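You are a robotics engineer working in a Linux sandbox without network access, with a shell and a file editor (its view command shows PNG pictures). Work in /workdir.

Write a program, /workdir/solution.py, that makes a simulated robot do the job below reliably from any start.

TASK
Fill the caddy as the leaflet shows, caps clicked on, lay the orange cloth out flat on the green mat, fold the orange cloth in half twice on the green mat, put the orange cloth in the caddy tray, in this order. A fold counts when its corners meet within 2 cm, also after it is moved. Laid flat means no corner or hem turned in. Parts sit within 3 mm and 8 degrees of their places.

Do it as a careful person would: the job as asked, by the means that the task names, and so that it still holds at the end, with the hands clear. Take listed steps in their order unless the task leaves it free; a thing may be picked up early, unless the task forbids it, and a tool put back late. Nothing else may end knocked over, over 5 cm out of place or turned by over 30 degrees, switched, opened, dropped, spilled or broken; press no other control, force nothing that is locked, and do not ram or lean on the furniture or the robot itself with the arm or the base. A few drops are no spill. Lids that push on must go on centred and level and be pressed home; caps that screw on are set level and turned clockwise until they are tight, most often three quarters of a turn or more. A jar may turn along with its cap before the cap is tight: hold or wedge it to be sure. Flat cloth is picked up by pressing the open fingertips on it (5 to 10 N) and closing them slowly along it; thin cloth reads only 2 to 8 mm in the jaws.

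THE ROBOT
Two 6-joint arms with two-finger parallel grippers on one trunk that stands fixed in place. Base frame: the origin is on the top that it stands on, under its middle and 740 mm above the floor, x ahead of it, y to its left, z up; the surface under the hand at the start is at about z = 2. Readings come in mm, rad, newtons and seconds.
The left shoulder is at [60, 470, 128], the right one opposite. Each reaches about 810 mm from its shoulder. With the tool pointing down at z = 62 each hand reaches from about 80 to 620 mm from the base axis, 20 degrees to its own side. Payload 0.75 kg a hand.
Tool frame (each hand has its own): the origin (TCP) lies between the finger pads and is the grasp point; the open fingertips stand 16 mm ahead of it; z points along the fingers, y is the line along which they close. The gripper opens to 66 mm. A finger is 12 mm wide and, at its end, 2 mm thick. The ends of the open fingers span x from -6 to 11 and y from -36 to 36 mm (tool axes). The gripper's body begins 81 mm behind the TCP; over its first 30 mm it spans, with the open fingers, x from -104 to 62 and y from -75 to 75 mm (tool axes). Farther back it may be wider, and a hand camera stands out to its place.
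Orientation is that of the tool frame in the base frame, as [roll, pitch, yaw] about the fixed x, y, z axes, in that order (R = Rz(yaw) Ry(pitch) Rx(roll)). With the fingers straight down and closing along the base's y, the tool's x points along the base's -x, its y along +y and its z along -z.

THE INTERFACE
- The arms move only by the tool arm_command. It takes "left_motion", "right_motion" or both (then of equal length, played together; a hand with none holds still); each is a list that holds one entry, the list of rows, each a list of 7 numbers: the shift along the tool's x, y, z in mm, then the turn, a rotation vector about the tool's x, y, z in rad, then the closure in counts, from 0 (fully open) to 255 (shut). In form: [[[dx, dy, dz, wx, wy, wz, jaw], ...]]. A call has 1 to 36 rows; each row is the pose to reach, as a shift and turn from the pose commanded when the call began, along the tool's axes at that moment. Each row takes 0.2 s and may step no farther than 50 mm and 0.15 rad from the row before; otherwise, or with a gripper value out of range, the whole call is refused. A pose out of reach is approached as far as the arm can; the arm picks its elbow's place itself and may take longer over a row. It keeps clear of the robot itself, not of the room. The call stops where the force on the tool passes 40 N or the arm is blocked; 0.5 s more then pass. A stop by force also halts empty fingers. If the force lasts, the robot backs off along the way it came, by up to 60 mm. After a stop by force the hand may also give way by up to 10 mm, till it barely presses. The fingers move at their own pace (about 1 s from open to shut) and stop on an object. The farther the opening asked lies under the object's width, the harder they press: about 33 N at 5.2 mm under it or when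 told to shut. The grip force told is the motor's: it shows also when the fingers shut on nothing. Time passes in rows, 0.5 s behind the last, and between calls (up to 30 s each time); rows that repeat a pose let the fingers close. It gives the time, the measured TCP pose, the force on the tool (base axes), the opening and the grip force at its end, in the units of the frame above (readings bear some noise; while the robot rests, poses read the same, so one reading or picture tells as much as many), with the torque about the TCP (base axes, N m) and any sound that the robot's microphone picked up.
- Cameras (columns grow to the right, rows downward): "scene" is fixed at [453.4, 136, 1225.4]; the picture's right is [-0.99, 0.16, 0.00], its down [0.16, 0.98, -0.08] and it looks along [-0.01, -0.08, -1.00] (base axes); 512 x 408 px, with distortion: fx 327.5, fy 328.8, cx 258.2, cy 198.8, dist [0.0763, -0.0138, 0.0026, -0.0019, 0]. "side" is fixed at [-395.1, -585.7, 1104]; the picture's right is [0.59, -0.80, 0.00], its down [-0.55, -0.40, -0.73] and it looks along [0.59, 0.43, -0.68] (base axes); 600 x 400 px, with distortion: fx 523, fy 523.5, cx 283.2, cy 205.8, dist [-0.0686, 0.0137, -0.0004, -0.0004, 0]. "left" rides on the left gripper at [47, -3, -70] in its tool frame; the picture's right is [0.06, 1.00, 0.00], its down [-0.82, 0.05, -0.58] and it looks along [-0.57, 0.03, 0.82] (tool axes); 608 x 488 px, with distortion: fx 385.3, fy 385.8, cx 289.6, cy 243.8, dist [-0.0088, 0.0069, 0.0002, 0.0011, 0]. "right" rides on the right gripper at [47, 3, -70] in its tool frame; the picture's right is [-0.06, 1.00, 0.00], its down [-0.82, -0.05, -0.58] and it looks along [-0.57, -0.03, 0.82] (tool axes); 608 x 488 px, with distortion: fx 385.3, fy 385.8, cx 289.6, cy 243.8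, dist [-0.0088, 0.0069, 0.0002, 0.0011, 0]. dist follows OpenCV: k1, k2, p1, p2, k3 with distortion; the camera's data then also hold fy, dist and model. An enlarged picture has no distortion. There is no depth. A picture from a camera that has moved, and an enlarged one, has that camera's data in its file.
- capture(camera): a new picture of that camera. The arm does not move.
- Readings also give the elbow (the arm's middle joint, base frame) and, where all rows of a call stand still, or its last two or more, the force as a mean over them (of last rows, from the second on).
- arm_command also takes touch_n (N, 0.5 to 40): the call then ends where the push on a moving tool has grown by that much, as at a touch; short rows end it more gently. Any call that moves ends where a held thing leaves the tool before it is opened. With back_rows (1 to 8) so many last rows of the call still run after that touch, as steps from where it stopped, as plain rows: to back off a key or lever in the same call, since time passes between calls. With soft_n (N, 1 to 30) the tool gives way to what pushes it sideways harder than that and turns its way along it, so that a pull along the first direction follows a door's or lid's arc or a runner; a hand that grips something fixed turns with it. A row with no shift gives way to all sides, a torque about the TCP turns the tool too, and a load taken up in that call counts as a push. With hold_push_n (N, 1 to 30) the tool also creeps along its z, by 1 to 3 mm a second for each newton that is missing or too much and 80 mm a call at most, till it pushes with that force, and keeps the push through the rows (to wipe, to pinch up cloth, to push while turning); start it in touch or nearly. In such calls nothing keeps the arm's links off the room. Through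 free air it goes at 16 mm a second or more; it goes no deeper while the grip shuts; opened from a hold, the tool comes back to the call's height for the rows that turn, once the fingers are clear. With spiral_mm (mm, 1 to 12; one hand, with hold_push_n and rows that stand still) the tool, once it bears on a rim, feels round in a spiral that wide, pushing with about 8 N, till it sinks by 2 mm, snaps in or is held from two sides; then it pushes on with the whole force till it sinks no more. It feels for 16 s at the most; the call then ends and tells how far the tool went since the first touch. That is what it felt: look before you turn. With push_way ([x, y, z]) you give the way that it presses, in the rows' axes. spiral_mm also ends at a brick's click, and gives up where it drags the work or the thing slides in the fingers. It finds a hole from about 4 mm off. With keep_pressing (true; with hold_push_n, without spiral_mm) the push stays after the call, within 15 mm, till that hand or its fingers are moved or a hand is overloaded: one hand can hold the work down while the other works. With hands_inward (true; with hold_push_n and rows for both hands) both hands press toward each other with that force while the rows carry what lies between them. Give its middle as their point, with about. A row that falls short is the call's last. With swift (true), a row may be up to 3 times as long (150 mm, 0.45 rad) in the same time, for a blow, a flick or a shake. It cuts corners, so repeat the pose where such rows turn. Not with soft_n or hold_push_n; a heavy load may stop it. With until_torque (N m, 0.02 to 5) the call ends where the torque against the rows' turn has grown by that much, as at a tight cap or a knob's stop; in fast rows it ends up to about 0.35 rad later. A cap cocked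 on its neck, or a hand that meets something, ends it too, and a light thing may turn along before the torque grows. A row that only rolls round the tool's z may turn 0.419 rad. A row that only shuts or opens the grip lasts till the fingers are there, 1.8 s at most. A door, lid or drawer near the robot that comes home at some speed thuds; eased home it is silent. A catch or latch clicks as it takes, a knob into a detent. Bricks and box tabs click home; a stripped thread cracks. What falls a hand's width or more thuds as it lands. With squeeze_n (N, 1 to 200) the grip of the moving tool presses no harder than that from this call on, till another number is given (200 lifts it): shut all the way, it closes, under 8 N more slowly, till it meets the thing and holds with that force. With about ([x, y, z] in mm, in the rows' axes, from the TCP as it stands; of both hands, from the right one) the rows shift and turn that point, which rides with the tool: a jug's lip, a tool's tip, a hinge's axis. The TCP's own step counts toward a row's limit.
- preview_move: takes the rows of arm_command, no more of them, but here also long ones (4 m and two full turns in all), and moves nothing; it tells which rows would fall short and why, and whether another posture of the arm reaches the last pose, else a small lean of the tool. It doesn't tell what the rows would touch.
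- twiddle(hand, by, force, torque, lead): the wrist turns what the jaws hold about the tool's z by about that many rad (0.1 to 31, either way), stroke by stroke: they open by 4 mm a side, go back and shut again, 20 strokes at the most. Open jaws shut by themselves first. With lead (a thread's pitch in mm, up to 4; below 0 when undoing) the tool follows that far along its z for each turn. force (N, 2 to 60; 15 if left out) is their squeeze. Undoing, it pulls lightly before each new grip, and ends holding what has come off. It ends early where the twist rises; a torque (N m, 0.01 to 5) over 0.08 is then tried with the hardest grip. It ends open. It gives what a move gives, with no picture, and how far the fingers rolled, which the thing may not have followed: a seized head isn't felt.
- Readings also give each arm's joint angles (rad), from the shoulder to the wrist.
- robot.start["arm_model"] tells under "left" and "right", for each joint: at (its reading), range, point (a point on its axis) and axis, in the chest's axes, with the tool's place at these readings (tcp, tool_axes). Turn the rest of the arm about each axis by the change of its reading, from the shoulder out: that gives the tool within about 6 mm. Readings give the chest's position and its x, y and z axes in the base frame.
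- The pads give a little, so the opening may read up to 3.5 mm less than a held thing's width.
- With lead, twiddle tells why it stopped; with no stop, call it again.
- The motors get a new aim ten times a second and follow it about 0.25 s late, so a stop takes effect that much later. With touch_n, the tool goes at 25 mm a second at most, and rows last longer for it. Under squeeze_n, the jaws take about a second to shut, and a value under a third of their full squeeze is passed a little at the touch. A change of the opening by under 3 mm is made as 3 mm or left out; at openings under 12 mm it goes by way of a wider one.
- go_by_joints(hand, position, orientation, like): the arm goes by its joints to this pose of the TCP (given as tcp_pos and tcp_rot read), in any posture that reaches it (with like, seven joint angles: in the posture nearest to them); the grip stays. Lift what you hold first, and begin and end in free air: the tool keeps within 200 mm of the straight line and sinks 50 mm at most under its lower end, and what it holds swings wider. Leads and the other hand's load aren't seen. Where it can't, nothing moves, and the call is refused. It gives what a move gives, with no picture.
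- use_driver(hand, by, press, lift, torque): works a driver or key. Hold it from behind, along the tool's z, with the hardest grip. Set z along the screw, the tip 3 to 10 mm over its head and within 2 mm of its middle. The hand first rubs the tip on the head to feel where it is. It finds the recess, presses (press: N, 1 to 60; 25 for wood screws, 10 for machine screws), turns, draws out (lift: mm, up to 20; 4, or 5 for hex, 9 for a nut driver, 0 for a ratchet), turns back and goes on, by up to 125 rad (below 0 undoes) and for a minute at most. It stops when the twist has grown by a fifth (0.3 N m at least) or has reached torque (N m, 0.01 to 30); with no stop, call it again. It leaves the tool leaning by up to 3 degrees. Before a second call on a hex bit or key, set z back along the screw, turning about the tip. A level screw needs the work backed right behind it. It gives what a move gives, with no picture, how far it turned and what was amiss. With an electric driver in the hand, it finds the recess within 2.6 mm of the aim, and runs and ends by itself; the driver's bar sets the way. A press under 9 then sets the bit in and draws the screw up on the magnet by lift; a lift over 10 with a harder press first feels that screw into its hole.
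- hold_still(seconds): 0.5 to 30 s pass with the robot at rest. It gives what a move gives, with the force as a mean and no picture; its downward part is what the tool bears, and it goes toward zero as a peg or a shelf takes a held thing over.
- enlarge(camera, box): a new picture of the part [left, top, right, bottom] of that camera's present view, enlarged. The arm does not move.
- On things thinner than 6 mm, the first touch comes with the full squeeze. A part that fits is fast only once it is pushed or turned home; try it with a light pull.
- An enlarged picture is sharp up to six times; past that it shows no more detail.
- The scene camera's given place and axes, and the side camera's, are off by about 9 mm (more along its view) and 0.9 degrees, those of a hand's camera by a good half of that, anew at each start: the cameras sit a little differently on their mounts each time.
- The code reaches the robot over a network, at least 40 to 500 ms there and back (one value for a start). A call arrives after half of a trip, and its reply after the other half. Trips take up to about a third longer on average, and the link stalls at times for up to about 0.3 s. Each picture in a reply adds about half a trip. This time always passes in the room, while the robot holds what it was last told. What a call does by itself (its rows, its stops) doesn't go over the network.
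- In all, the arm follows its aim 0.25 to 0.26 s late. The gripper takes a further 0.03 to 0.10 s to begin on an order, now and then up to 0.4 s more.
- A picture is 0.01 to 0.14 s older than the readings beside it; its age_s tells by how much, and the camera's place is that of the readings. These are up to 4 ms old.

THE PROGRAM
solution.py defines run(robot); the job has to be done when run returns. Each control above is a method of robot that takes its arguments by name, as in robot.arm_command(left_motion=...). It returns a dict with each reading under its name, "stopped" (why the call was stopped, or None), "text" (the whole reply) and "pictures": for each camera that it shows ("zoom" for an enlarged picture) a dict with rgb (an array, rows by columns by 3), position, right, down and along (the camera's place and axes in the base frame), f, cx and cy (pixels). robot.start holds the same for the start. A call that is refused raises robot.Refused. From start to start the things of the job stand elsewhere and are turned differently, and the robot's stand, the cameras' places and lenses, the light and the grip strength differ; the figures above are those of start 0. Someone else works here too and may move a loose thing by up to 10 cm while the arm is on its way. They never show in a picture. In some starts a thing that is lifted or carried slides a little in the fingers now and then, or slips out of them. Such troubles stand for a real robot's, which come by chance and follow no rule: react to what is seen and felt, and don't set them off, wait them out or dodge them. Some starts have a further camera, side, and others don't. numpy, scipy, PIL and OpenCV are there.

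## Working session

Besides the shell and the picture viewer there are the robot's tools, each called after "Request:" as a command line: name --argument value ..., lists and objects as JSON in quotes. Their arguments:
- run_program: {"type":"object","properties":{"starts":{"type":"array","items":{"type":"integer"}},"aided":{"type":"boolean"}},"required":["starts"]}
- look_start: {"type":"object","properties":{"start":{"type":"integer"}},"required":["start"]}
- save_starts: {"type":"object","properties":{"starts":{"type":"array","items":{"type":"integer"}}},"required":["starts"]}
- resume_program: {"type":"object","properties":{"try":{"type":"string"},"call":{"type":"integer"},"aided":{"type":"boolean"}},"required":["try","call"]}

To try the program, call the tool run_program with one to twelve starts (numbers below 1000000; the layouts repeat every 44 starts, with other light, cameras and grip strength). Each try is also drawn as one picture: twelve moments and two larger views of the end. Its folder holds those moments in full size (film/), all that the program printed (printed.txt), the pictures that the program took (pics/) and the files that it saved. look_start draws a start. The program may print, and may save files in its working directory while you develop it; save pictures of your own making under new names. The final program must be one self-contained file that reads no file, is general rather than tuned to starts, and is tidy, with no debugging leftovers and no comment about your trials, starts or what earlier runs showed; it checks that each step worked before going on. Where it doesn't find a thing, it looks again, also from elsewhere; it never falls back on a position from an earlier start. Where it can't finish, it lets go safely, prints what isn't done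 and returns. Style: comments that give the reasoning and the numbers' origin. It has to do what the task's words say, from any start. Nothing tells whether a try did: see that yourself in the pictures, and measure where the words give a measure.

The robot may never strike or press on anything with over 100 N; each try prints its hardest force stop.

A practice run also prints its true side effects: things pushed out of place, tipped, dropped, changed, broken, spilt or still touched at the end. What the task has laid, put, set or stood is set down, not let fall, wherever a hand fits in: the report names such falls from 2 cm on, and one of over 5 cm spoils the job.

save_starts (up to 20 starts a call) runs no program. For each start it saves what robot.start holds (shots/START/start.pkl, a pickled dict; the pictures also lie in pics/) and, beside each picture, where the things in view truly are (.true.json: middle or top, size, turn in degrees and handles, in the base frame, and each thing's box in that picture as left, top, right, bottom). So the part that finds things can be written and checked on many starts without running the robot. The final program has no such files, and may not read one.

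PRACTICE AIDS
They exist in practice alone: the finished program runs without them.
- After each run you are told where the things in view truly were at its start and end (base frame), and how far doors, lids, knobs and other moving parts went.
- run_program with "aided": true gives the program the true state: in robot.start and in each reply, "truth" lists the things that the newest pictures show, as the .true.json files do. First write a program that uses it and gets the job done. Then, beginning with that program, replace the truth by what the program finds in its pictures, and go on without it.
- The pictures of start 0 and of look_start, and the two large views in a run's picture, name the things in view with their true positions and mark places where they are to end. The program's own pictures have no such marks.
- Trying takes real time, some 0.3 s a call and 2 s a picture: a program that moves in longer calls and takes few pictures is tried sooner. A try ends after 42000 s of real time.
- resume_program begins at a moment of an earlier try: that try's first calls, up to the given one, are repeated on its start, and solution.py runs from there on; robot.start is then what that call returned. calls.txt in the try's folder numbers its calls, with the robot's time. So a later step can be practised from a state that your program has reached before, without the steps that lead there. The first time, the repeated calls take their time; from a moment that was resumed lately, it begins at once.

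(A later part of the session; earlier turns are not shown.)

Request:
run_program --starts '[51,43,49,50,52,55,57,59,60,61,98,77]' --aided true

```text
start 51: the program ran to its end; ended at 1157 s after 772 calls; force stops 0; side effects: none; picture: runs/063_start51/film.png
truly, at the start (base frame, mm): screen spray middle [516.0, 224.0, 45.0], turned 170.0 degrees; putty pot middle [618.0, 28.0, 22.0], turned -177.0 degrees; red dust brush middle [602.0, 236.0, 39.0], turned -61.0 degrees; yellow swab tube middle [598.0, 448.0, 35.0], turned 93.0 degrees; teal spray cap middle [697.0, 256.0, 13.0], turned -52.0 degrees; purple pot cap middle [524.0, 317.0, 5.0], turned 71.0 degrees; black tube cap middle [540.0, 388.0, 7.0], turned -141.0 degrees; orange cloth middle [391.0, -390.0, 26.0], its own corners [[351.0, -417.0, 1.0], [417.0, -475.0, 16.0], [384.0, -468.0, 29.0], [425.0, -294.0, 3.0]], 18% lying open; green mat top [374.0, -40.0, 2.0], turned -90.0 degrees; caddy tray top [306.0, 280.0, 4.0], turned -90.0 degrees; test charger middle [345.0, 795.0, 19.0], turned -90.0 degrees; yellow mended phone middle [467.0, 755.0, 77.0], turned -90.0 degrees; green mended phone middle [467.0, 675.0, 77.0], turned -90.0 degrees; blue mended phone middle [467.0, 835.0, 77.0], turned -90.0 degrees; charging lead plug middle [282.0, 602.0, 4.0], turned 0.0 degrees; charging lead plug middle [324.0, 602.0, 4.0], turned 0.0 degrees
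truly, at the end (base frame, mm): screen spray middle [433.0, 348.0, 49.0], turned 174.0 degrees; putty pot middle [433.0, 294.0, 26.0], turned 162.0 degrees; red dust brush middle [433.0, 245.0, 43.0], turned -92.0 degrees; yellow swab tube middle [433.0, 208.0, 39.0], turned 59.0 degrees; teal spray cap middle [433.0, 348.0, 85.0], turned -4.0 degrees; purple pot cap middle [433.0, 294.0, 45.0], turned 43.0 degrees; black tube cap middle [433.0, 208.0, 73.0], turned -172.0 degrees; orange cloth middle [349.0, -79.0, 5.0], its own corners [[491.0, -199.0, 7.0], [218.0, -201.0, 3.0], [212.0, 49.0, 3.0], [485.0, 22.0, 4.0]], 88% lying open; green mat top [374.0, -40.0, 2.0], turned -90.0 degrees; caddy tray top [306.0, 280.0, 4.0], turned -90.0 degrees; white charging lead middle [303.0, 494.0, 2.0]; care caddy middle [337.0, 280.0, 12.0], turned -90.0 degrees; white charging lead middle [225.0, 494.0, 2.0]; white charging lead middle [381.0, 494.0, 2.0]; black mended phone middle [467.0, 595.0, 77.0], turned -90.0 degrees; charging lead plug middle [282.0, 602.0, 4.0], turned 0.0 degrees

start 43: the program ran to its end; ended at 948 s after 704 calls; force stops 0; side effects: none; picture: runs/063_start43/film.png
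truly, at the start (base frame, mm): screen spray middle [512.0, 368.0, 45.0], turned 117.0 degrees; putty pot middle [584.0, 221.0, 22.0], turned -91.0 degrees; red dust brush middle [654.0, 219.0, 39.0], turned -120.0 degrees; yellow swab tube middle [583.0, 168.0, 35.0], turned 3.0 degrees; teal spray cap middle [515.0, 257.0, 13.0], turned -178.0 degrees; purple pot cap middle [657.0, 139.0, 5.0], turned -153.0 degrees; black tube cap middle [648.0, 278.0, 7.0], turned -68.0 degrees; orange cloth middle [388.0, -348.0, 26.0], its own corners [[351.0, -383.0, 1.0], [423.0, -457.0, 1.0], [368.0, -420.0, 25.0], [400.0, -286.0, 1.0]], 20% lying open; green mat top [374.0, -40.0, 2.0], turned -90.0 degrees; caddy tray top [306.0, 280.0, 4.0], turned -90.0 degrees; test charger middle [345.0, 795.0, 19.0], turned -90.0 degrees; yellow mended phone middle [467.0, 755.0, 77.0], turned -90.0 degrees; green mended phone middle [467.0, 675.0, 77.0], turned -90.0 degrees; blue mended phone middle [467.0, 835.0, 77.0], turned -90.0 degrees; charging lead plug middle [282.0, 602.0, 4.0], turned 0.0 degrees; charging lead plug middle [324.0, 602.0, 4.0], turned 0.0 degrees
truly, at the end (base frame, mm): screen spray middle [433.0, 348.0, 49.0], turned 113.0 degrees; putty pot middle [432.0, 295.0, 26.0], turned -1.0 degrees; red dust brush middle [433.0, 247.0, 43.0], turned -162.0 degrees; yellow swab tube middle [433.0, 209.0, 39.0], turned -2.0 degrees; teal spray cap middle [433.0, 348.0, 85.0], turned 178.0 degrees; purple pot cap middle [432.0, 295.0, 45.0], turned -153.0 degrees; black tube cap middle [433.0, 209.0, 73.0], turned -82.0 degrees; orange cloth middle [312.0, 281.0, 7.0], its own corners [[262.0, 213.0, 5.0], [271.0, 228.0, 6.0], [262.0, 199.0, 5.0], [268.0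, 192.0, 5.0]], 28% lying open; green mat top [374.0, -40.0, 2.0], turned -90.0 degrees; caddy tray top [306.0, 280.0, 4.0], turned -90.0 degrees; white charging lead middle [303.0, 494.0, 2.0]; white charging lead middle [225.0, 494.0, 2.0]; care caddy middle [337.0, 280.0, 12.0], turned -90.0 degrees; white charging lead middle [381.0, 494.0, 2.0]; black mended phone middle [467.0, 595.0, 77.0], turned -90.0 degrees; charging lead plug middle [282.0, 602.0, 4.0], turned 0.0 degrees

start 49: the program ran to its end; ended at 1106 s after 814 calls; force stops 0; side effects: none; picture: runs/063_start49/film.png
truly, at the start (base frame, mm): screen spray middle [532.0, 505.0, 45.0], turned -39.0 degrees; putty pot middle [546.0, 335.0, 22.0], turned -46.0 degrees; red dust brush middle [575.0, 276.0, 39.0], turned -83.0 degrees; yellow swab tube middle [516.0, 231.0, 35.0], turned 42.0 degrees; teal spray cap middle [621.0, 288.0, 13.0], turned -82.0 degrees; purple pot cap middle [640.0, 168.0, 5.0], turned 141.0 degrees; black tube cap middle [624.0, 67.0, 7.0], turned 113.0 degrees; orange cloth middle [403.0, -366.0, 23.0], its own corners [[360.0, -384.0, 1.0], [413.0, -471.0, 1.0], [366.0, -425.0, 32.0], [434.0, -295.0, 1.0]], 20% lying open; green mat top [374.0, -40.0, 2.0], turned -90.0 degrees; caddy tray top [306.0, 280.0, 4.0], turned -90.0 degrees; yellow mended phone middle [467.0, 755.0, 77.0], turned -90.0 degrees; test charger middle [345.0, 795.0, 19.0], turned -90.0 degrees; green mended phone middle [467.0, 675.0, 77.0], turned -90.0 degrees; blue mended phone middle [467.0, 835.0, 77.0], turned -90.0 degrees; black mended phone middle [467.0, 595.0, 77.0], turned -90.0 degrees; charging lead plug middle [324.0, 602.0, 4.0], turned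 0.0 degrees
truly, at the end (base frame, mm): screen spray middle [433.0, 348.0, 49.0], turned -141.0 degrees; putty pot middle [432.0, 295.0, 26.0], turned -73.0 degrees; red dust brush middle [432.0, 246.0, 43.0], turned -139.0 degrees; yellow swab tube middle [433.0, 208.0, 39.0], turned 34.0 degrees; teal spray cap middle [433.0, 348.0, 85.0], turned -86.0 degrees; purple pot cap middle [432.0, 295.0, 45.0], turned -160.0 degrees; black tube cap middle [433.0, 208.0, 73.0], turned 131.0 degrees; orange cloth middle [324.0, -61.0, 4.0], its own corners [[206.0, 84.0, 6.0], [186.0, -183.0, 1.0], [459.0, -190.0, 3.0], [444.0, 56.0, 3.0]], 89% lying open; green mat top [374.0, -40.0, 2.0], turned -90.0 degrees; caddy tray top [305.0, 280.0, 4.0], turned -90.0 degrees; white charging lead middle [303.0, 494.0, 2.0]; care caddy middle [336.0, 280.0, 12.0], turned -90.0 degrees; white charging lead middle [381.0, 494.0, 2.0]; white charging lead middle [225.0, 494.0, 2.0]; black mended phone middle [467.0, 595.0, 77.0], turned -90.0 degrees; charging lead plug middle [324.0, 602.0, 4.0], turned 0.0 degrees

start 50: the program ran to its end; ended at 636 s after 477 calls; force stops 0; side effects: none; picture: runs/063_start50/film.png
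truly, at the start (base frame, mm): screen spray middle [626.0, 193.0, 45.0], turned -104.0 degrees; putty pot middle [661.0, 334.0, 22.0], turned -86.0 degrees; red dust brush middle [544.0, 225.0, 39.0], turned -94.0 degrees; yellow swab tube middle [550.0, 188.0, 35.0], turned 174.0 degrees; teal spray cap middle [594.0, 269.0, 13.0], turned -147.0 degrees; purple pot cap middle [574.0, 327.0, 5.0], turned -177.0 degrees; black tube cap middle [533.0, 275.0, 7.0], turned -116.0 degrees; orange cloth middle [353.0, -388.0, 20.0], its own corners [[334.0, -410.0, 1.0], [408.0, -463.0, 11.0], [359.0, -458.0, 15.0], [361.0, -321.0, 19.0]], 19% lying open; green mat top [374.0, -40.0, 2.0], turned -90.0 degrees; caddy tray top [306.0, 280.0, 4.0], turned -90.0 degrees; care caddy middle [337.0, 280.0, 12.0], turned -90.0 degrees; white charging lead middle [381.0, 494.0, 2.0]; white charging lead middle [303.0, 494.0, 2.0]; white charging lead middle [225.0, 494.0, 2.0]; black mended phone middle [467.0, 595.0, 77.0], turned -90.0 degrees; caddy leaflet middle [646.0, -285.0, 133.0], turned -90.0 degrees
truly, at the end (base frame, mm): screen spray middle [434.0, 348.0, 49.0], turned -73.0 degrees; putty pot middle [433.0, 294.0, 26.0], turned -49.0 degrees; red dust brush middle [433.0, 246.0, 43.0], turned -142.0 degrees; yellow swab tube middle [433.0, 208.0, 39.0], turned -168.0 degrees; teal spray cap middle [434.0, 348.0, 85.0], turned -153.0 degrees; purple pot cap middle [433.0, 294.0, 45.0], turned 152.0 degrees; black tube cap middle [433.0, 208.0, 73.0], turned -107.0 degrees; orange cloth middle [313.0, 286.0, 7.0], its own corners [[270.0, 206.0, 10.0], [269.0, 207.0, 13.0], [266.0, 207.0, 13.0], [271.0, 208.0, 8.0]], 26% lying open; green mat top [374.0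, -40.0, 2.0], turned -90.0 degrees; caddy tray top [306.0, 280.0, 4.0], turned -90.0 degrees; white charging lead middle [303.0, 494.0, 2.0]; white charging lead middle [225.0, 494.0, 2.0]; white charging lead middle [381.0, 494.0, 2.0]; care caddy middle [337.0, 280.0, 12.0], turned -90.0 degrees; black mended phone middle [467.0, 595.0, 77.0], turned -90.0 degrees; charging lead plug middle [282.0, 602.0, 4.0], turned 0.0 degrees

start 52: the program ran to its end; ended at 1121 s after 839 calls; force stops 0; side effects: none; picture: runs/063_start52/film.png
truly, at the start (base frame, mm): screen spray middle [603.0, 230.0, 45.0], turned -31.0 degrees; putty pot middle [671.0, 176.0, 22.0], turned 81.0 degrees; red dust brush middle [507.0, 371.0, 39.0], turned -61.0 degrees; yellow swab tube middle [606.0, 311.0, 35.0], turned 168.0 degrees; teal spray cap middle [584.0, 369.0, 13.0], turned -178.0 degrees; purple pot cap middle [482.0, 476.0, 5.0], turned -58.0 degrees; black tube cap middle [676.0, 293.0, 7.0], turned -178.0 degrees; orange cloth middle [357.0, -375.0, 19.0], its own corners [[324.0, -405.0, 1.0], [422.0, -459.0, 1.0], [364.0, -450.0, 27.0], [377.0, -292.0, 25.0]], 20% lying open; green mat top [374.0, -40.0, 2.0], turned -90.0 degrees; caddy tray top [306.0, 280.0, 4.0], turned -90.0 degrees; test charger middle [345.0, 795.0, 19.0], turned -90.0 degrees; yellow mended phone middle [467.0, 755.0, 77.0], turned -90.0 degrees; green mended phone middle [467.0, 675.0, 77.0], turned -90.0 degrees; blue mended phone middle [467.0, 835.0, 77.0], turned -90.0 degrees; charging lead plug middle [282.0, 602.0, 4.0], turned 0.0 degrees; charging lead plug middle [324.0, 602.0, 4.0], turned 0.0 degrees
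truly, at the end (base frame, mm): screen spray middle [434.0, 348.0, 49.0], turned -27.0 degrees; putty pot middle [434.0, 294.0, 26.0], turned 57.0 degrees; red dust brush middle [434.0, 246.0, 43.0], turned -125.0 degrees; yellow swab tube middle [434.0, 208.0, 39.0], turned 150.0 degrees; teal spray cap middle [434.0, 348.0, 85.0], turned -163.0 degrees; purple pot cap middle [434.0, 294.0, 45.0], turned -129.0 degrees; black tube cap middle [434.0, 208.0, 73.0], turned 157.0 degrees; orange cloth middle [307.0, -70.0, 3.0], its own corners [[423.0, -223.0, 3.0], [161.0, -179.0, 3.0], [189.0, 86.0, 2.0], [456.0, 42.0, 3.0]], 95% lying open; green mat top [374.0, -40.0, 2.0], turned -90.0 degrees; caddy tray top [307.0, 280.0, 4.0], turned -90.0 degrees; white charging lead middle [303.0, 494.0, 2.0]; white charging lead middle [225.0, 494.0, 2.0]; white charging lead middle [381.0, 494.0, 2.0]; care caddy middle [338.0, 280.0, 12.0], turned -90.0 degrees; black mended phone middle [467.0, 595.0, 77.0], turned -90.0 degrees; charging lead plug middle [282.0, 602.0, 4.0], turned 0.0 degrees

start 55: the program ran to its end; ended at 1115 s after 605 calls; force stops 0; side effects: none; picture: runs/063_start55/film.png
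truly, at the start (base frame, mm): screen spray middle [623.0, 422.0, 45.0], turned 173.0 degrees; putty pot middle [612.0, 196.0, 22.0], turned 57.0 degrees; red dust brush middle [704.0, 196.0, 39.0], turned -63.0 degrees; yellow swab tube middle [589.0, 7.0, 35.0], turned 150.0 degrees; teal spray cap middle [431.0, 436.0, 13.0], turned -138.0 degrees; purple pot cap middle [541.0, 332.0, 5.0], turned 94.0 degrees; black tube cap middle [515.0, 190.0, 7.0], turned 110.0 degrees; orange cloth middle [355.0, -373.0, 21.0], its own corners [[333.0, -404.0, 1.0], [392.0, -476.0, 1.0], [346.0, -451.0, 28.0], [358.0, -267.0, 2.0]], 23% lying open; green mat top [374.0, -40.0, 2.0], turned -90.0 degrees; caddy tray top [306.0, 280.0, 4.0], turned -90.0 degrees; care caddy middle [337.0, 280.0, 12.0], turned -90.0 degrees; white charging lead middle [381.0, 494.0, 2.0]; white charging lead middle [303.0, 494.0, 2.0]; black mended phone middle [467.0, 595.0, 77.0], turned -90.0 degrees; white charging lead middle [225.0, 494.0, 2.0]; caddy leaflet middle [646.0, -285.0, 133.0], turned -90.0 degrees
truly, at the end (base frame, mm): screen spray middle [433.0, 348.0, 49.0], turned 160.0 degrees; putty pot middle [432.0, 295.0, 26.0], turned 113.0 degrees; red dust brush middle [433.0, 246.0, 43.0], turned -115.0 degrees; yellow swab tube middle [433.0, 208.0, 39.0], turned 155.0 degrees; teal spray cap middle [433.0, 348.0, 85.0], turned -104.0 degrees; purple pot cap middle [432.0, 295.0, 45.0], turned 61.0 degrees; black tube cap middle [433.0, 208.0, 73.0], turned 99.0 degrees; orange cloth middle [313.0, 283.0, 7.0], its own corners [[266.0, 204.0, 9.0], [268.0, 202.0, 7.0], [268.0, 203.0, 5.0], [268.0, 206.0, 5.0]], 26% lying open; green mat top [374.0, -40.0, 2.0], turned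 -90.0 degrees; caddy tray top [306.0, 280.0, 4.0], turned -90.0 degrees; white charging lead middle [303.0, 494.0, 2.0]; white charging lead middle [225.0, 494.0, 2.0]; white charging lead middle [381.0, 494.0, 2.0]; care caddy middle [337.0, 280.0, 12.0], turned -90.0 degrees; black mended phone middle [467.0, 595.0, 77.0], turned -90.0 degrees; charging lead plug middle [282.0, 602.0, 4.0], turned 0.0 degrees

start 57: the program ran to its end; ended at 799 s after 560 calls; force stops 0; side effects: none; picture: runs/063_start57/film.png
truly, at the start (base frame, mm): screen spray middle [681.0, 254.0, 45.0], turned 60.0 degrees; putty pot middle [616.0, 117.0, 22.0], turned 114.0 degrees; red dust brush middle [582.0, 267.0, 39.0], turned -60.0 degrees; yellow swab tube middle [583.0, 363.0, 35.0], turned 72.0 degrees; teal spray cap middle [430.0, 434.0, 13.0], turned 23.0 degrees; purple pot cap middle [535.0, 209.0, 5.0], turned 173.0 degrees; black tube cap middle [569.0, 313.0, 7.0], turned -175.0 degrees; orange cloth middle [386.0, -373.0, 19.0], its own corners [[362.0, -399.0, 1.0], [435.0, -458.0, 1.0], [389.0, -457.0, 15.0], [321.0, -273.0, 1.0]], 23% lying open; green mat top [374.0, -40.0, 2.0], turned -90.0 degrees; caddy tray top [306.0, 280.0, 4.0], turned -90.0 degrees; test charger middle [345.0, 795.0, 19.0], turned -90.0 degrees; yellow mended phone middle [467.0, 755.0, 77.0], turned -90.0 degrees; blue mended phone middle [467.0, 835.0, 77.0], turned -90.0 degrees; green mended phone middle [467.0, 675.0, 77.0], turned -90.0 degrees; charging lead plug middle [282.0, 602.0, 4.0], turned 0.0 degrees; charging lead plug middle [324.0, 602.0, 4.0], turned 0.0 degrees
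truly, at the end (base frame, mm): screen spray middle [433.0, 347.0, 49.0], turned 73.0 degrees; putty pot middle [432.0, 294.0, 26.0], turned 99.0 degrees; red dust brush middle [433.0, 246.0, 43.0], turned -115.0 degrees; yellow swab tube middle [433.0, 208.0, 39.0], turned 48.0 degrees; teal spray cap middle [433.0, 347.0, 85.0], turned -34.0 degrees; purple pot cap middle [432.0, 294.0, 45.0], turned 155.0 degrees; black tube cap middle [433.0, 208.0, 73.0], turned -172.0 degrees; orange cloth middle [304.0, 284.0, 7.0], its own corners [[253.0, 206.0, 17.0], [263.0, 218.0, 11.0], [254.0, 207.0, 10.0], [256.0, 206.0, 14.0]], 26% lying open; green mat top [374.0, -40.0, 2.0], turned -90.0 degrees; caddy tray top [306.0, 280.0, 4.0], turned -90.0 degrees; white charging lead middle [303.0, 494.0, 2.0]; white charging lead middle [225.0, 494.0, 2.0]; white charging lead middle [381.0, 494.0, 2.0]; care caddy middle [337.0, 280.0, 12.0], turned -90.0 degrees; black mended phone middle [467.0, 595.0, 77.0], turned -90.0 degrees; charging lead plug middle [282.0, 602.0, 4.0], turned 0.0 degrees

start 59: the program ran to its end; ended at 1163 s after 726 calls; force stops 0; side effects: none; picture: runs/063_start59/film.png
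truly, at the start (base frame, mm): screen spray middle [578.0, 92.0, 45.0], turned 50.0 degrees; putty pot middle [630.0, 370.0, 22.0], turned 5.0 degrees; red dust brush middle [497.0, 315.0, 39.0], turned -67.0 degrees; yellow swab tube middle [506.0, 264.0, 35.0], turned -125.0 degrees; teal spray cap middle [663.0, 233.0, 13.0], turned -99.0 degrees; purple pot cap middle [597.0, 161.0, 5.0], turned -39.0 degrees; black tube cap middle [570.0, 430.0, 7.0], turned 157.0 degrees; orange cloth middle [320.0, -345.0, 23.0], its own corners [[280.0, -355.0, 3.0], [343.0, -451.0, 1.0], [304.0, -414.0, 29.0], [266.0, -256.0, 1.0]], 24% lying open; green mat top [374.0, -40.0, 2.0], turned -90.0 degrees; caddy tray top [306.0, 280.0, 4.0], turned -90.0 degrees; test charger middle [345.0, 795.0, 19.0], turned -90.0 degrees; yellow mended phone middle [467.0, 755.0, 77.0], turned -90.0 degrees; green mended phone middle [467.0, 675.0, 77.0], turned -90.0 degrees; blue mended phone middle [467.0, 835.0, 77.0], turned -90.0 degrees; charging lead plug middle [282.0, 602.0, 4.0], turned 0.0 degrees; charging lead plug middle [324.0, 602.0, 4.0], turned 0.0 degrees
truly, at the end (base frame, mm): screen spray middle [433.0, 348.0, 49.0], turned 68.0 degrees; putty pot middle [433.0, 294.0, 26.0], turned 56.0 degrees; red dust brush middle [432.0, 246.0, 43.0], turned -79.0 degrees; yellow swab tube middle [433.0, 208.0, 39.0], turned -135.0 degrees; teal spray cap middle [433.0, 348.0, 85.0], turned -94.0 degrees; purple pot cap middle [433.0, 294.0, 45.0], turned 21.0 degrees; black tube cap middle [433.0, 208.0, 73.0], turned 126.0 degrees; orange cloth middle [337.0, -11.0, 6.0], its own corners [[483.0, 90.0, 3.0], [437.0, -157.0, 3.0], [201.0, -121.0, 3.0], [304.0, 23.0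, 6.0]], 81% lying open; green mat top [374.0, -40.0, 2.0], turned -90.0 degrees; caddy tray top [306.0, 280.0, 4.0], turned -90.0 degrees; white charging lead middle [303.0, 494.0, 2.0]; white charging lead middle [225.0, 494.0, 2.0]; care caddy middle [337.0, 280.0, 12.0], turned -90.0 degrees; white charging lead middle [381.0, 494.0, 2.0]; black mended phone middle [467.0, 595.0, 77.0], turned -90.0 degrees; charging lead plug middle [282.0, 602.0, 4.0], turned 0.0 degrees

start 60: the program ran to its end; ended at 670 s after 498 calls; force stops 0; side effects: none; picture: runs/063_start60/film.png
truly, at the start (base frame, mm): screen spray middle [448.0, 431.0, 45.0], turned 86.0 degrees; putty pot middle [663.0, 89.0, 22.0], turned 98.0 degrees; red dust brush middle [613.0, 228.0, 39.0], turned -67.0 degrees; yellow swab tube middle [588.0, 101.0, 35.0], turned -71.0 degrees; teal spray cap middle [518.0, 399.0, 13.0], turned 5.0 degrees; purple pot cap middle [534.0, 261.0, 5.0], turned 170.0 degrees; black tube cap middle [702.0, 143.0, 7.0], turned -6.0 degrees; orange cloth middle [346.0, -385.0, 18.0], its own corners [[315.0, -386.0, 1.0], [341.0, -494.0, 1.0], [292.0, -417.0, 37.0], [409.0, -309.0, 1.0]], 23% lying open; green mat top [374.0, -40.0, 2.0], turned -90.0 degrees; caddy tray top [306.0, 280.0, 4.0], turned -90.0 degrees; care caddy middle [337.0, 280.0, 12.0], turned -90.0 degrees; caddy leaflet middle [642.0, -276.0, 133.0], turned -92.0 degrees; white charging lead middle [303.0, 494.0, 2.0]; white charging lead middle [381.0, 494.0, 2.0]; white charging lead middle [225.0, 494.0, 2.0]
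truly, at the end (base frame, mm): screen spray middle [434.0, 348.0, 49.0], turned 78.0 degrees; putty pot middle [433.0, 294.0, 26.0], turned 70.0 degrees; red dust brush middle [434.0, 245.0, 43.0], turned -109.0 degrees; yellow swab tube middle [434.0, 208.0, 39.0], turned -71.0 degrees; teal spray cap middle [434.0, 348.0, 85.0], turned -3.0 degrees; purple pot cap middle [433.0, 294.0, 45.0], turned 146.0 degrees; black tube cap middle [434.0, 208.0, 73.0], turned 7.0 degrees; orange cloth middle [312.0, 287.0, 8.0], its own corners [[267.0, 205.0, 6.0], [261.0, 208.0, 6.0], [270.0, 201.0, 5.0], [256.0, 227.0, 21.0]], 27% lying open; green mat top [374.0, -40.0, 2.0], turned -90.0 degrees; caddy tray top [306.0, 280.0, 4.0], turned -90.0 degrees; white charging lead middle [303.0, 494.0, 2.0]; white charging lead middle [225.0, 494.0, 2.0]; white charging lead middle [381.0, 494.0, 2.0]; care caddy middle [337.0, 280.0, 12.0], turned -90.0 degrees; black mended phone middle [467.0, 595.0, 77.0], turned -90.0 degrees; charging lead plug middle [282.0, 602.0, 4.0], turned 0.0 degrees

start 61: the program ran to its end; ended at 1130 s after 782 calls; force stops 0; side effects: none; picture: runs/063_start61/film.png
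truly, at the start (base frame, mm): screen spray middle [662.0, 227.0, 45.0], turned -138.0 degrees; putty pot middle [469.0, 432.0, 22.0], turned 103.0 degrees; red dust brush middle [622.0, 286.0, 39.0], turned -116.0 degrees; yellow swab tube middle [684.0, 315.0, 35.0], turned 174.0 degrees; teal spray cap middle [629.0, -5.0, 13.0], turned -138.0 degrees; purple pot cap middle [544.0, 409.0, 5.0], turned -68.0 degrees; black tube cap middle [512.0, 223.0, 7.0], turned -170.0 degrees; orange cloth middle [299.0, -368.0, 21.0], its own corners [[281.0, -396.0, 1.0], [370.0, -448.0, 1.0], [298.0, -438.0, 25.0], [308.0, -290.0, 2.0]], 20% lying open; green mat top [374.0, -40.0, 2.0], turned -90.0 degrees; caddy tray top [306.0, 280.0, 4.0], turned -90.0 degrees; yellow mended phone middle [467.0, 755.0, 77.0], turned -90.0 degrees; green mended phone middle [467.0, 675.0, 77.0], turned -90.0 degrees; test charger middle [345.0, 795.0, 19.0], turned -90.0 degrees; blue mended phone middle [467.0, 835.0, 77.0], turned -90.0 degrees; black mended phone middle [467.0, 595.0, 77.0], turned -90.0 degrees; charging lead plug middle [324.0, 602.0, 4.0], turned 0.0 degrees
truly, at the end (base frame, mm): screen spray middle [434.0, 348.0, 49.0], turned -134.0 degrees; putty pot middle [433.0, 294.0, 26.0], turned 125.0 degrees; red dust brush middle [433.0, 246.0, 43.0], turned 141.0 degrees; yellow swab tube middle [434.0, 208.0, 39.0], turned 141.0 degrees; teal spray cap middle [434.0, 348.0, 85.0], turned -88.0 degrees; purple pot cap middle [433.0, 294.0, 45.0], turned 4.0 degrees; black tube cap middle [434.0, 208.0, 73.0], turned -176.0 degrees; orange cloth middle [406.0, -87.0, 7.0], its own corners [[330.0, 5.0, 17.0], [405.0, -230.0, 3.0], [414.0, -219.0, 3.0],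 [346.0, -4.0, 3.0]], 31% lying open; green mat top [374.0, -40.0, 2.0], turned -90.0 degrees; caddy tray top [306.0, 280.0, 4.0], turned -90.0 degrees; white charging lead middle [303.0, 494.0, 2.0]; white charging lead middle [225.0, 494.0, 2.0]; white charging lead middle [381.0, 494.0, 2.0]; care caddy middle [337.0, 280.0, 12.0], turned -90.0 degrees; black mended phone middle [467.0, 595.0, 77.0], turned -90.0 degrees; charging lead plug middle [282.0, 602.0, 4.0], turned 0.0 degrees

start 98: the program ran to its end; ended at 124 s after 75 calls; force stops 0; side effects: none; picture: runs/063_start98/film.png
truly, at the start (base frame, mm): screen spray middle [661.0, 254.0, 45.0], turned -46.0 degrees; putty pot middle [625.0, -15.0, 22.0], turned 48.0 degrees; red dust brush middle [581.0, 103.0, 39.0], turned -122.0 degrees; yellow swab tube middle [577.0, 416.0, 35.0], turned 78.0 degrees; teal spray cap middle [543.0, 273.0, 13.0], turned -173.0 degrees; purple pot cap middle [538.0, 167.0, 5.0], turned 30.0 degrees; black tube cap middle [475.0, 414.0, 7.0], turned -12.0 degrees; orange cloth middle [324.0, -454.0, 23.0], its own corners [[290.0, -455.0, 1.0], [329.0, -543.0, 1.0], [270.0, -472.0, 40.0], [378.0, -354.0, 2.0]], 19% lying open; green mat top [374.0, -90.0, 2.0], turned -90.0 degrees; caddy tray top [306.0, 230.0, 4.0], turned -90.0 degrees; test charger middle [345.0, 745.0, 19.0], turned -90.0 degrees; yellow mended phone middle [467.0, 705.0, 77.0], turned -90.0 degrees; blue mended phone middle [467.0, 785.0, 77.0], turned -90.0 degrees; green mended phone middle [467.0, 625.0, 77.0], turned -90.0 degrees; white mended phone middle [467.0, 865.0, 77.0], turned -90.0 degrees; charging lead plug middle [324.0, 552.0, 4.0], turned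 0.0 degrees
truly, at the end (base frame, mm): screen spray middle [282.0, -25.0, 17.0], turned 40.0 degrees; putty pot middle [625.0, -15.0, 22.0], turned 48.0 degrees; red dust brush middle [581.0, 103.0, 39.0], turned -122.0 degrees; yellow swab tube middle [577.0, 416.0, 35.0], turned 78.0 degrees; teal spray cap middle [543.0, 273.0, 13.0], turned -173.0 degrees; purple pot cap middle [538.0, 167.0, 5.0], turned 30.0 degrees; black tube cap middle [475.0, 414.0, 7.0], turned -12.0 degrees; orange cloth middle [324.0, -454.0, 23.0], its own corners [[290.0, -455.0, 1.0], [329.0, -543.0, 1.0], [270.0, -472.0, 40.0], [378.0, -354.0, 2.0]], 19% lying open; green mat top [374.0, -90.0, 2.0], turned -90.0 degrees; caddy tray top [306.0, 230.0, 4.0], turned -90.0 degrees; white charging lead middle [303.0, 444.0, 2.0]; white charging lead middle [225.0, 444.0, 2.0]; white charging lead middle [381.0, 444.0, 2.0]; black mended phone middle [467.0, 545.0, 77.0], turned -90.0 degrees; charging lead plug middle [282.0, 552.0, 4.0], turned 0.0 degrees; charging lead plug middle [324.0, 552.0, 4.0], turned 0.0 degrees

start 77: the program ran to its end; ended at 961 s after 635 calls; force stops 0; side effects: none; picture: runs/063_start77/film.png
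truly, at the start (base frame, mm): screen spray middle [662.0, 202.0, 45.0], turned -75.0 degrees; putty pot middle [614.0, 20.0, 22.0], turned 114.0 degrees; red dust brush middle [595.0, 236.0, 39.0], turned -57.0 degrees; yellow swab tube middle [582.0, 329.0, 35.0], turned -79.0 degrees; teal spray cap middle [538.0, 298.0, 13.0], turned -145.0 degrees; purple pot cap middle [594.0, 176.0, 5.0], turned 117.0 degrees; black tube cap middle [510.0, 179.0, 7.0], turned -174.0 degrees; orange cloth middle [391.0, -422.0, 23.0], its own corners [[361.0, -463.0, 1.0], [447.0, -511.0, 1.0], [380.0, -492.0, 32.0], [401.0, -375.0, 1.0]], 19% lying open; green mat top [374.0, -90.0, 2.0], turned -90.0 degrees; caddy tray top [306.0, 230.0, 4.0], turned -90.0 degrees; yellow mended phone middle [467.0, 705.0, 77.0], turned -90.0 degrees; test charger middle [345.0, 745.0, 19.0], turned -90.0 degrees; blue mended phone middle [467.0, 785.0, 77.0], turned -90.0 degrees; green mended phone middle [467.0, 625.0, 77.0], turned -90.0 degrees; white mended phone middle [467.0, 865.0, 77.0], turned -90.0 degrees; black mended phone middle [467.0, 545.0, 77.0], turned -90.0 degrees
truly, at the end (base frame, mm): screen spray middle [433.0, 298.0, 49.0], turned -99.0 degrees; putty pot middle [432.0, 244.0, 26.0], turned 77.0 degrees; red dust brush middle [433.0, 196.0, 43.0], turned -93.0 degrees; yellow swab tube middle [433.0, 158.0, 39.0], turned -105.0 degrees; teal spray cap middle [433.0, 298.0, 85.0], turned -150.0 degrees; purple pot cap middle [432.0, 244.0, 45.0], turned -134.0 degrees; black tube cap middle [433.0, 158.0, 73.0], turned 179.0 degrees; orange cloth middle [313.0, 240.0, 7.0], its own corners [[275.0, 156.0, 6.0], [273.0, 157.0, 6.0], [271.0, 158.0, 5.0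], [276.0, 159.0, 10.0]], 26% lying open; green mat top [374.0, -90.0, 2.0], turned -90.0 degrees; caddy tray top [306.0, 230.0, 4.0], turned -90.0 degrees; white charging lead middle [303.0, 444.0, 2.0]; white charging lead middle [381.0, 444.0, 2.0]; white charging lead middle [225.0, 444.0, 2.0]; black mended phone middle [467.0, 545.0, 77.0], turned -90.0 degrees; charging lead plug middle [324.0, 552.0, 4.0], turned 0.0 degrees; charging lead plug middle [282.0, 552.0, 4.0], turned 0.0 degrees
```

```bash
cd /workdir && python3 f3.py 063 2>&1 | head -40; cat runs/063_start98/out.txt 2>/dev/null | tail -30 | cut -c1-220
```

```text
063:43  F1 far 12 -13 near  0   1 M  39[ 13 -14  3| 39  -6  3| 35 -12  3] T  36[ 16  -6  5| 36   4  5| 30  -3  5]
063:49  F1 far -6  -1 near  1   0 M  14[  0   0  4| 14   0  3|  3  -7  6]
063:50  F1 far  4  -6 near  4   3 M  20[  6  -4  5| 11  -7 15| 10 -10 17] T   7[  2  -1 10|  1  -2 13|  2  -5 13]
063:51  F1 far-11   0 near -3  20 M  43[ -6   0  5| 25  30  3| 15   5  7]
063:52  F1 far -3   0 near  1  -1 M   9[  3   3  3|  8   2  3|  7  -5  3]
063:52  F1 far -3  -3 near -4   2 M  16[ -3  -2  3| 11 -10  3|  4 -12 12]
063:55  F1 far  5  -4 near  4   2 M  15[  6  -3  3| 14  -4  3| 13  -6  8] T   5[  3   1  5|  4   1  7|  2  -2  9]
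063:57  F1 far  0   0 near  4  -1 M  10[  3   0  9|  5  -6 12|  3   2 11] T  17[  1   2 14|  1  -1 17|-13   7 11]
063:59  F1 far -2  -1 near  6   5 M  19[ -1   0  4| 15  10  3| 14   3  6] T  24[ -1   2  6| -1  23  8| -1  20 11]
063:60  F1 far -9  -3 near -3   4 M  29[ -8  -9  3|  2  -9  3|-18 -16 19] T  34[ -5 -10  6| -3  -4  6|-23 -19 21]
063:61  F1 far -8   0 near -7   0 M  24[  0  -1  5| 15 -18  3| -3 -14 18]
063:61  F1 far -4   0 near  1   2 M  26[ -1  -1  3| 20 -11  3| 21 -14  7]
063:77  F1 far -4   0 near  1   0 M   9[  0   1  3|  7  -3  3|  7   0  8] T   7[  1   2  6|  1   4  6| -2   5 10]
<run_path>.Setback: a move was stopped: stopped in row 4 (left hand): the held thing left the tool; the commanded pose is now the measured one

During handling of the above exception, another exception occurred:

Traceback (most recent call last):
  File "solution.py", line 2899, in run
    else: job.do()
          ~~~~~~^^
  File "solution.py", line 2721, in do
    self.parts.fill()
    ~~~~~~~~~~~~~~~^^
  File "solution.py", line 1703, in fill
    self.recover()
    ~~~~~~~~~~~~^^
  File "solution.py", line 1679, in recover
    rig.rise([arm], CRUISE + 60)
    ~~~~~~~~^^^^^^^^^^^^^^^^^^^^
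  File "solution.py", line 890, in rise
    self.move(paths, free=False)
    ~~~~~~~~~^^^^^^^^^^^^^^^^^^^
  File "solution.py", line 714, in move
    return self.play(plans, jaws, free, **options)
           ~~~~~~~~~^^^^^^^^^^^^^^^^^^^^^^^^^^^^^^
  File "solution.py", line 746, in play
    reply = self.send({arm: rows[arm][first:last] for arm in rows}, **options)
  File "solution.py", line 793, in send
    raise Setback("a move was stopped: " + reply["stopped"])
<run_path>.Setback: a move was stopped: stopped in row 1 (left hand): the held thing left the tool; the commanded pose is now the measured one

NOTDONE 0
```

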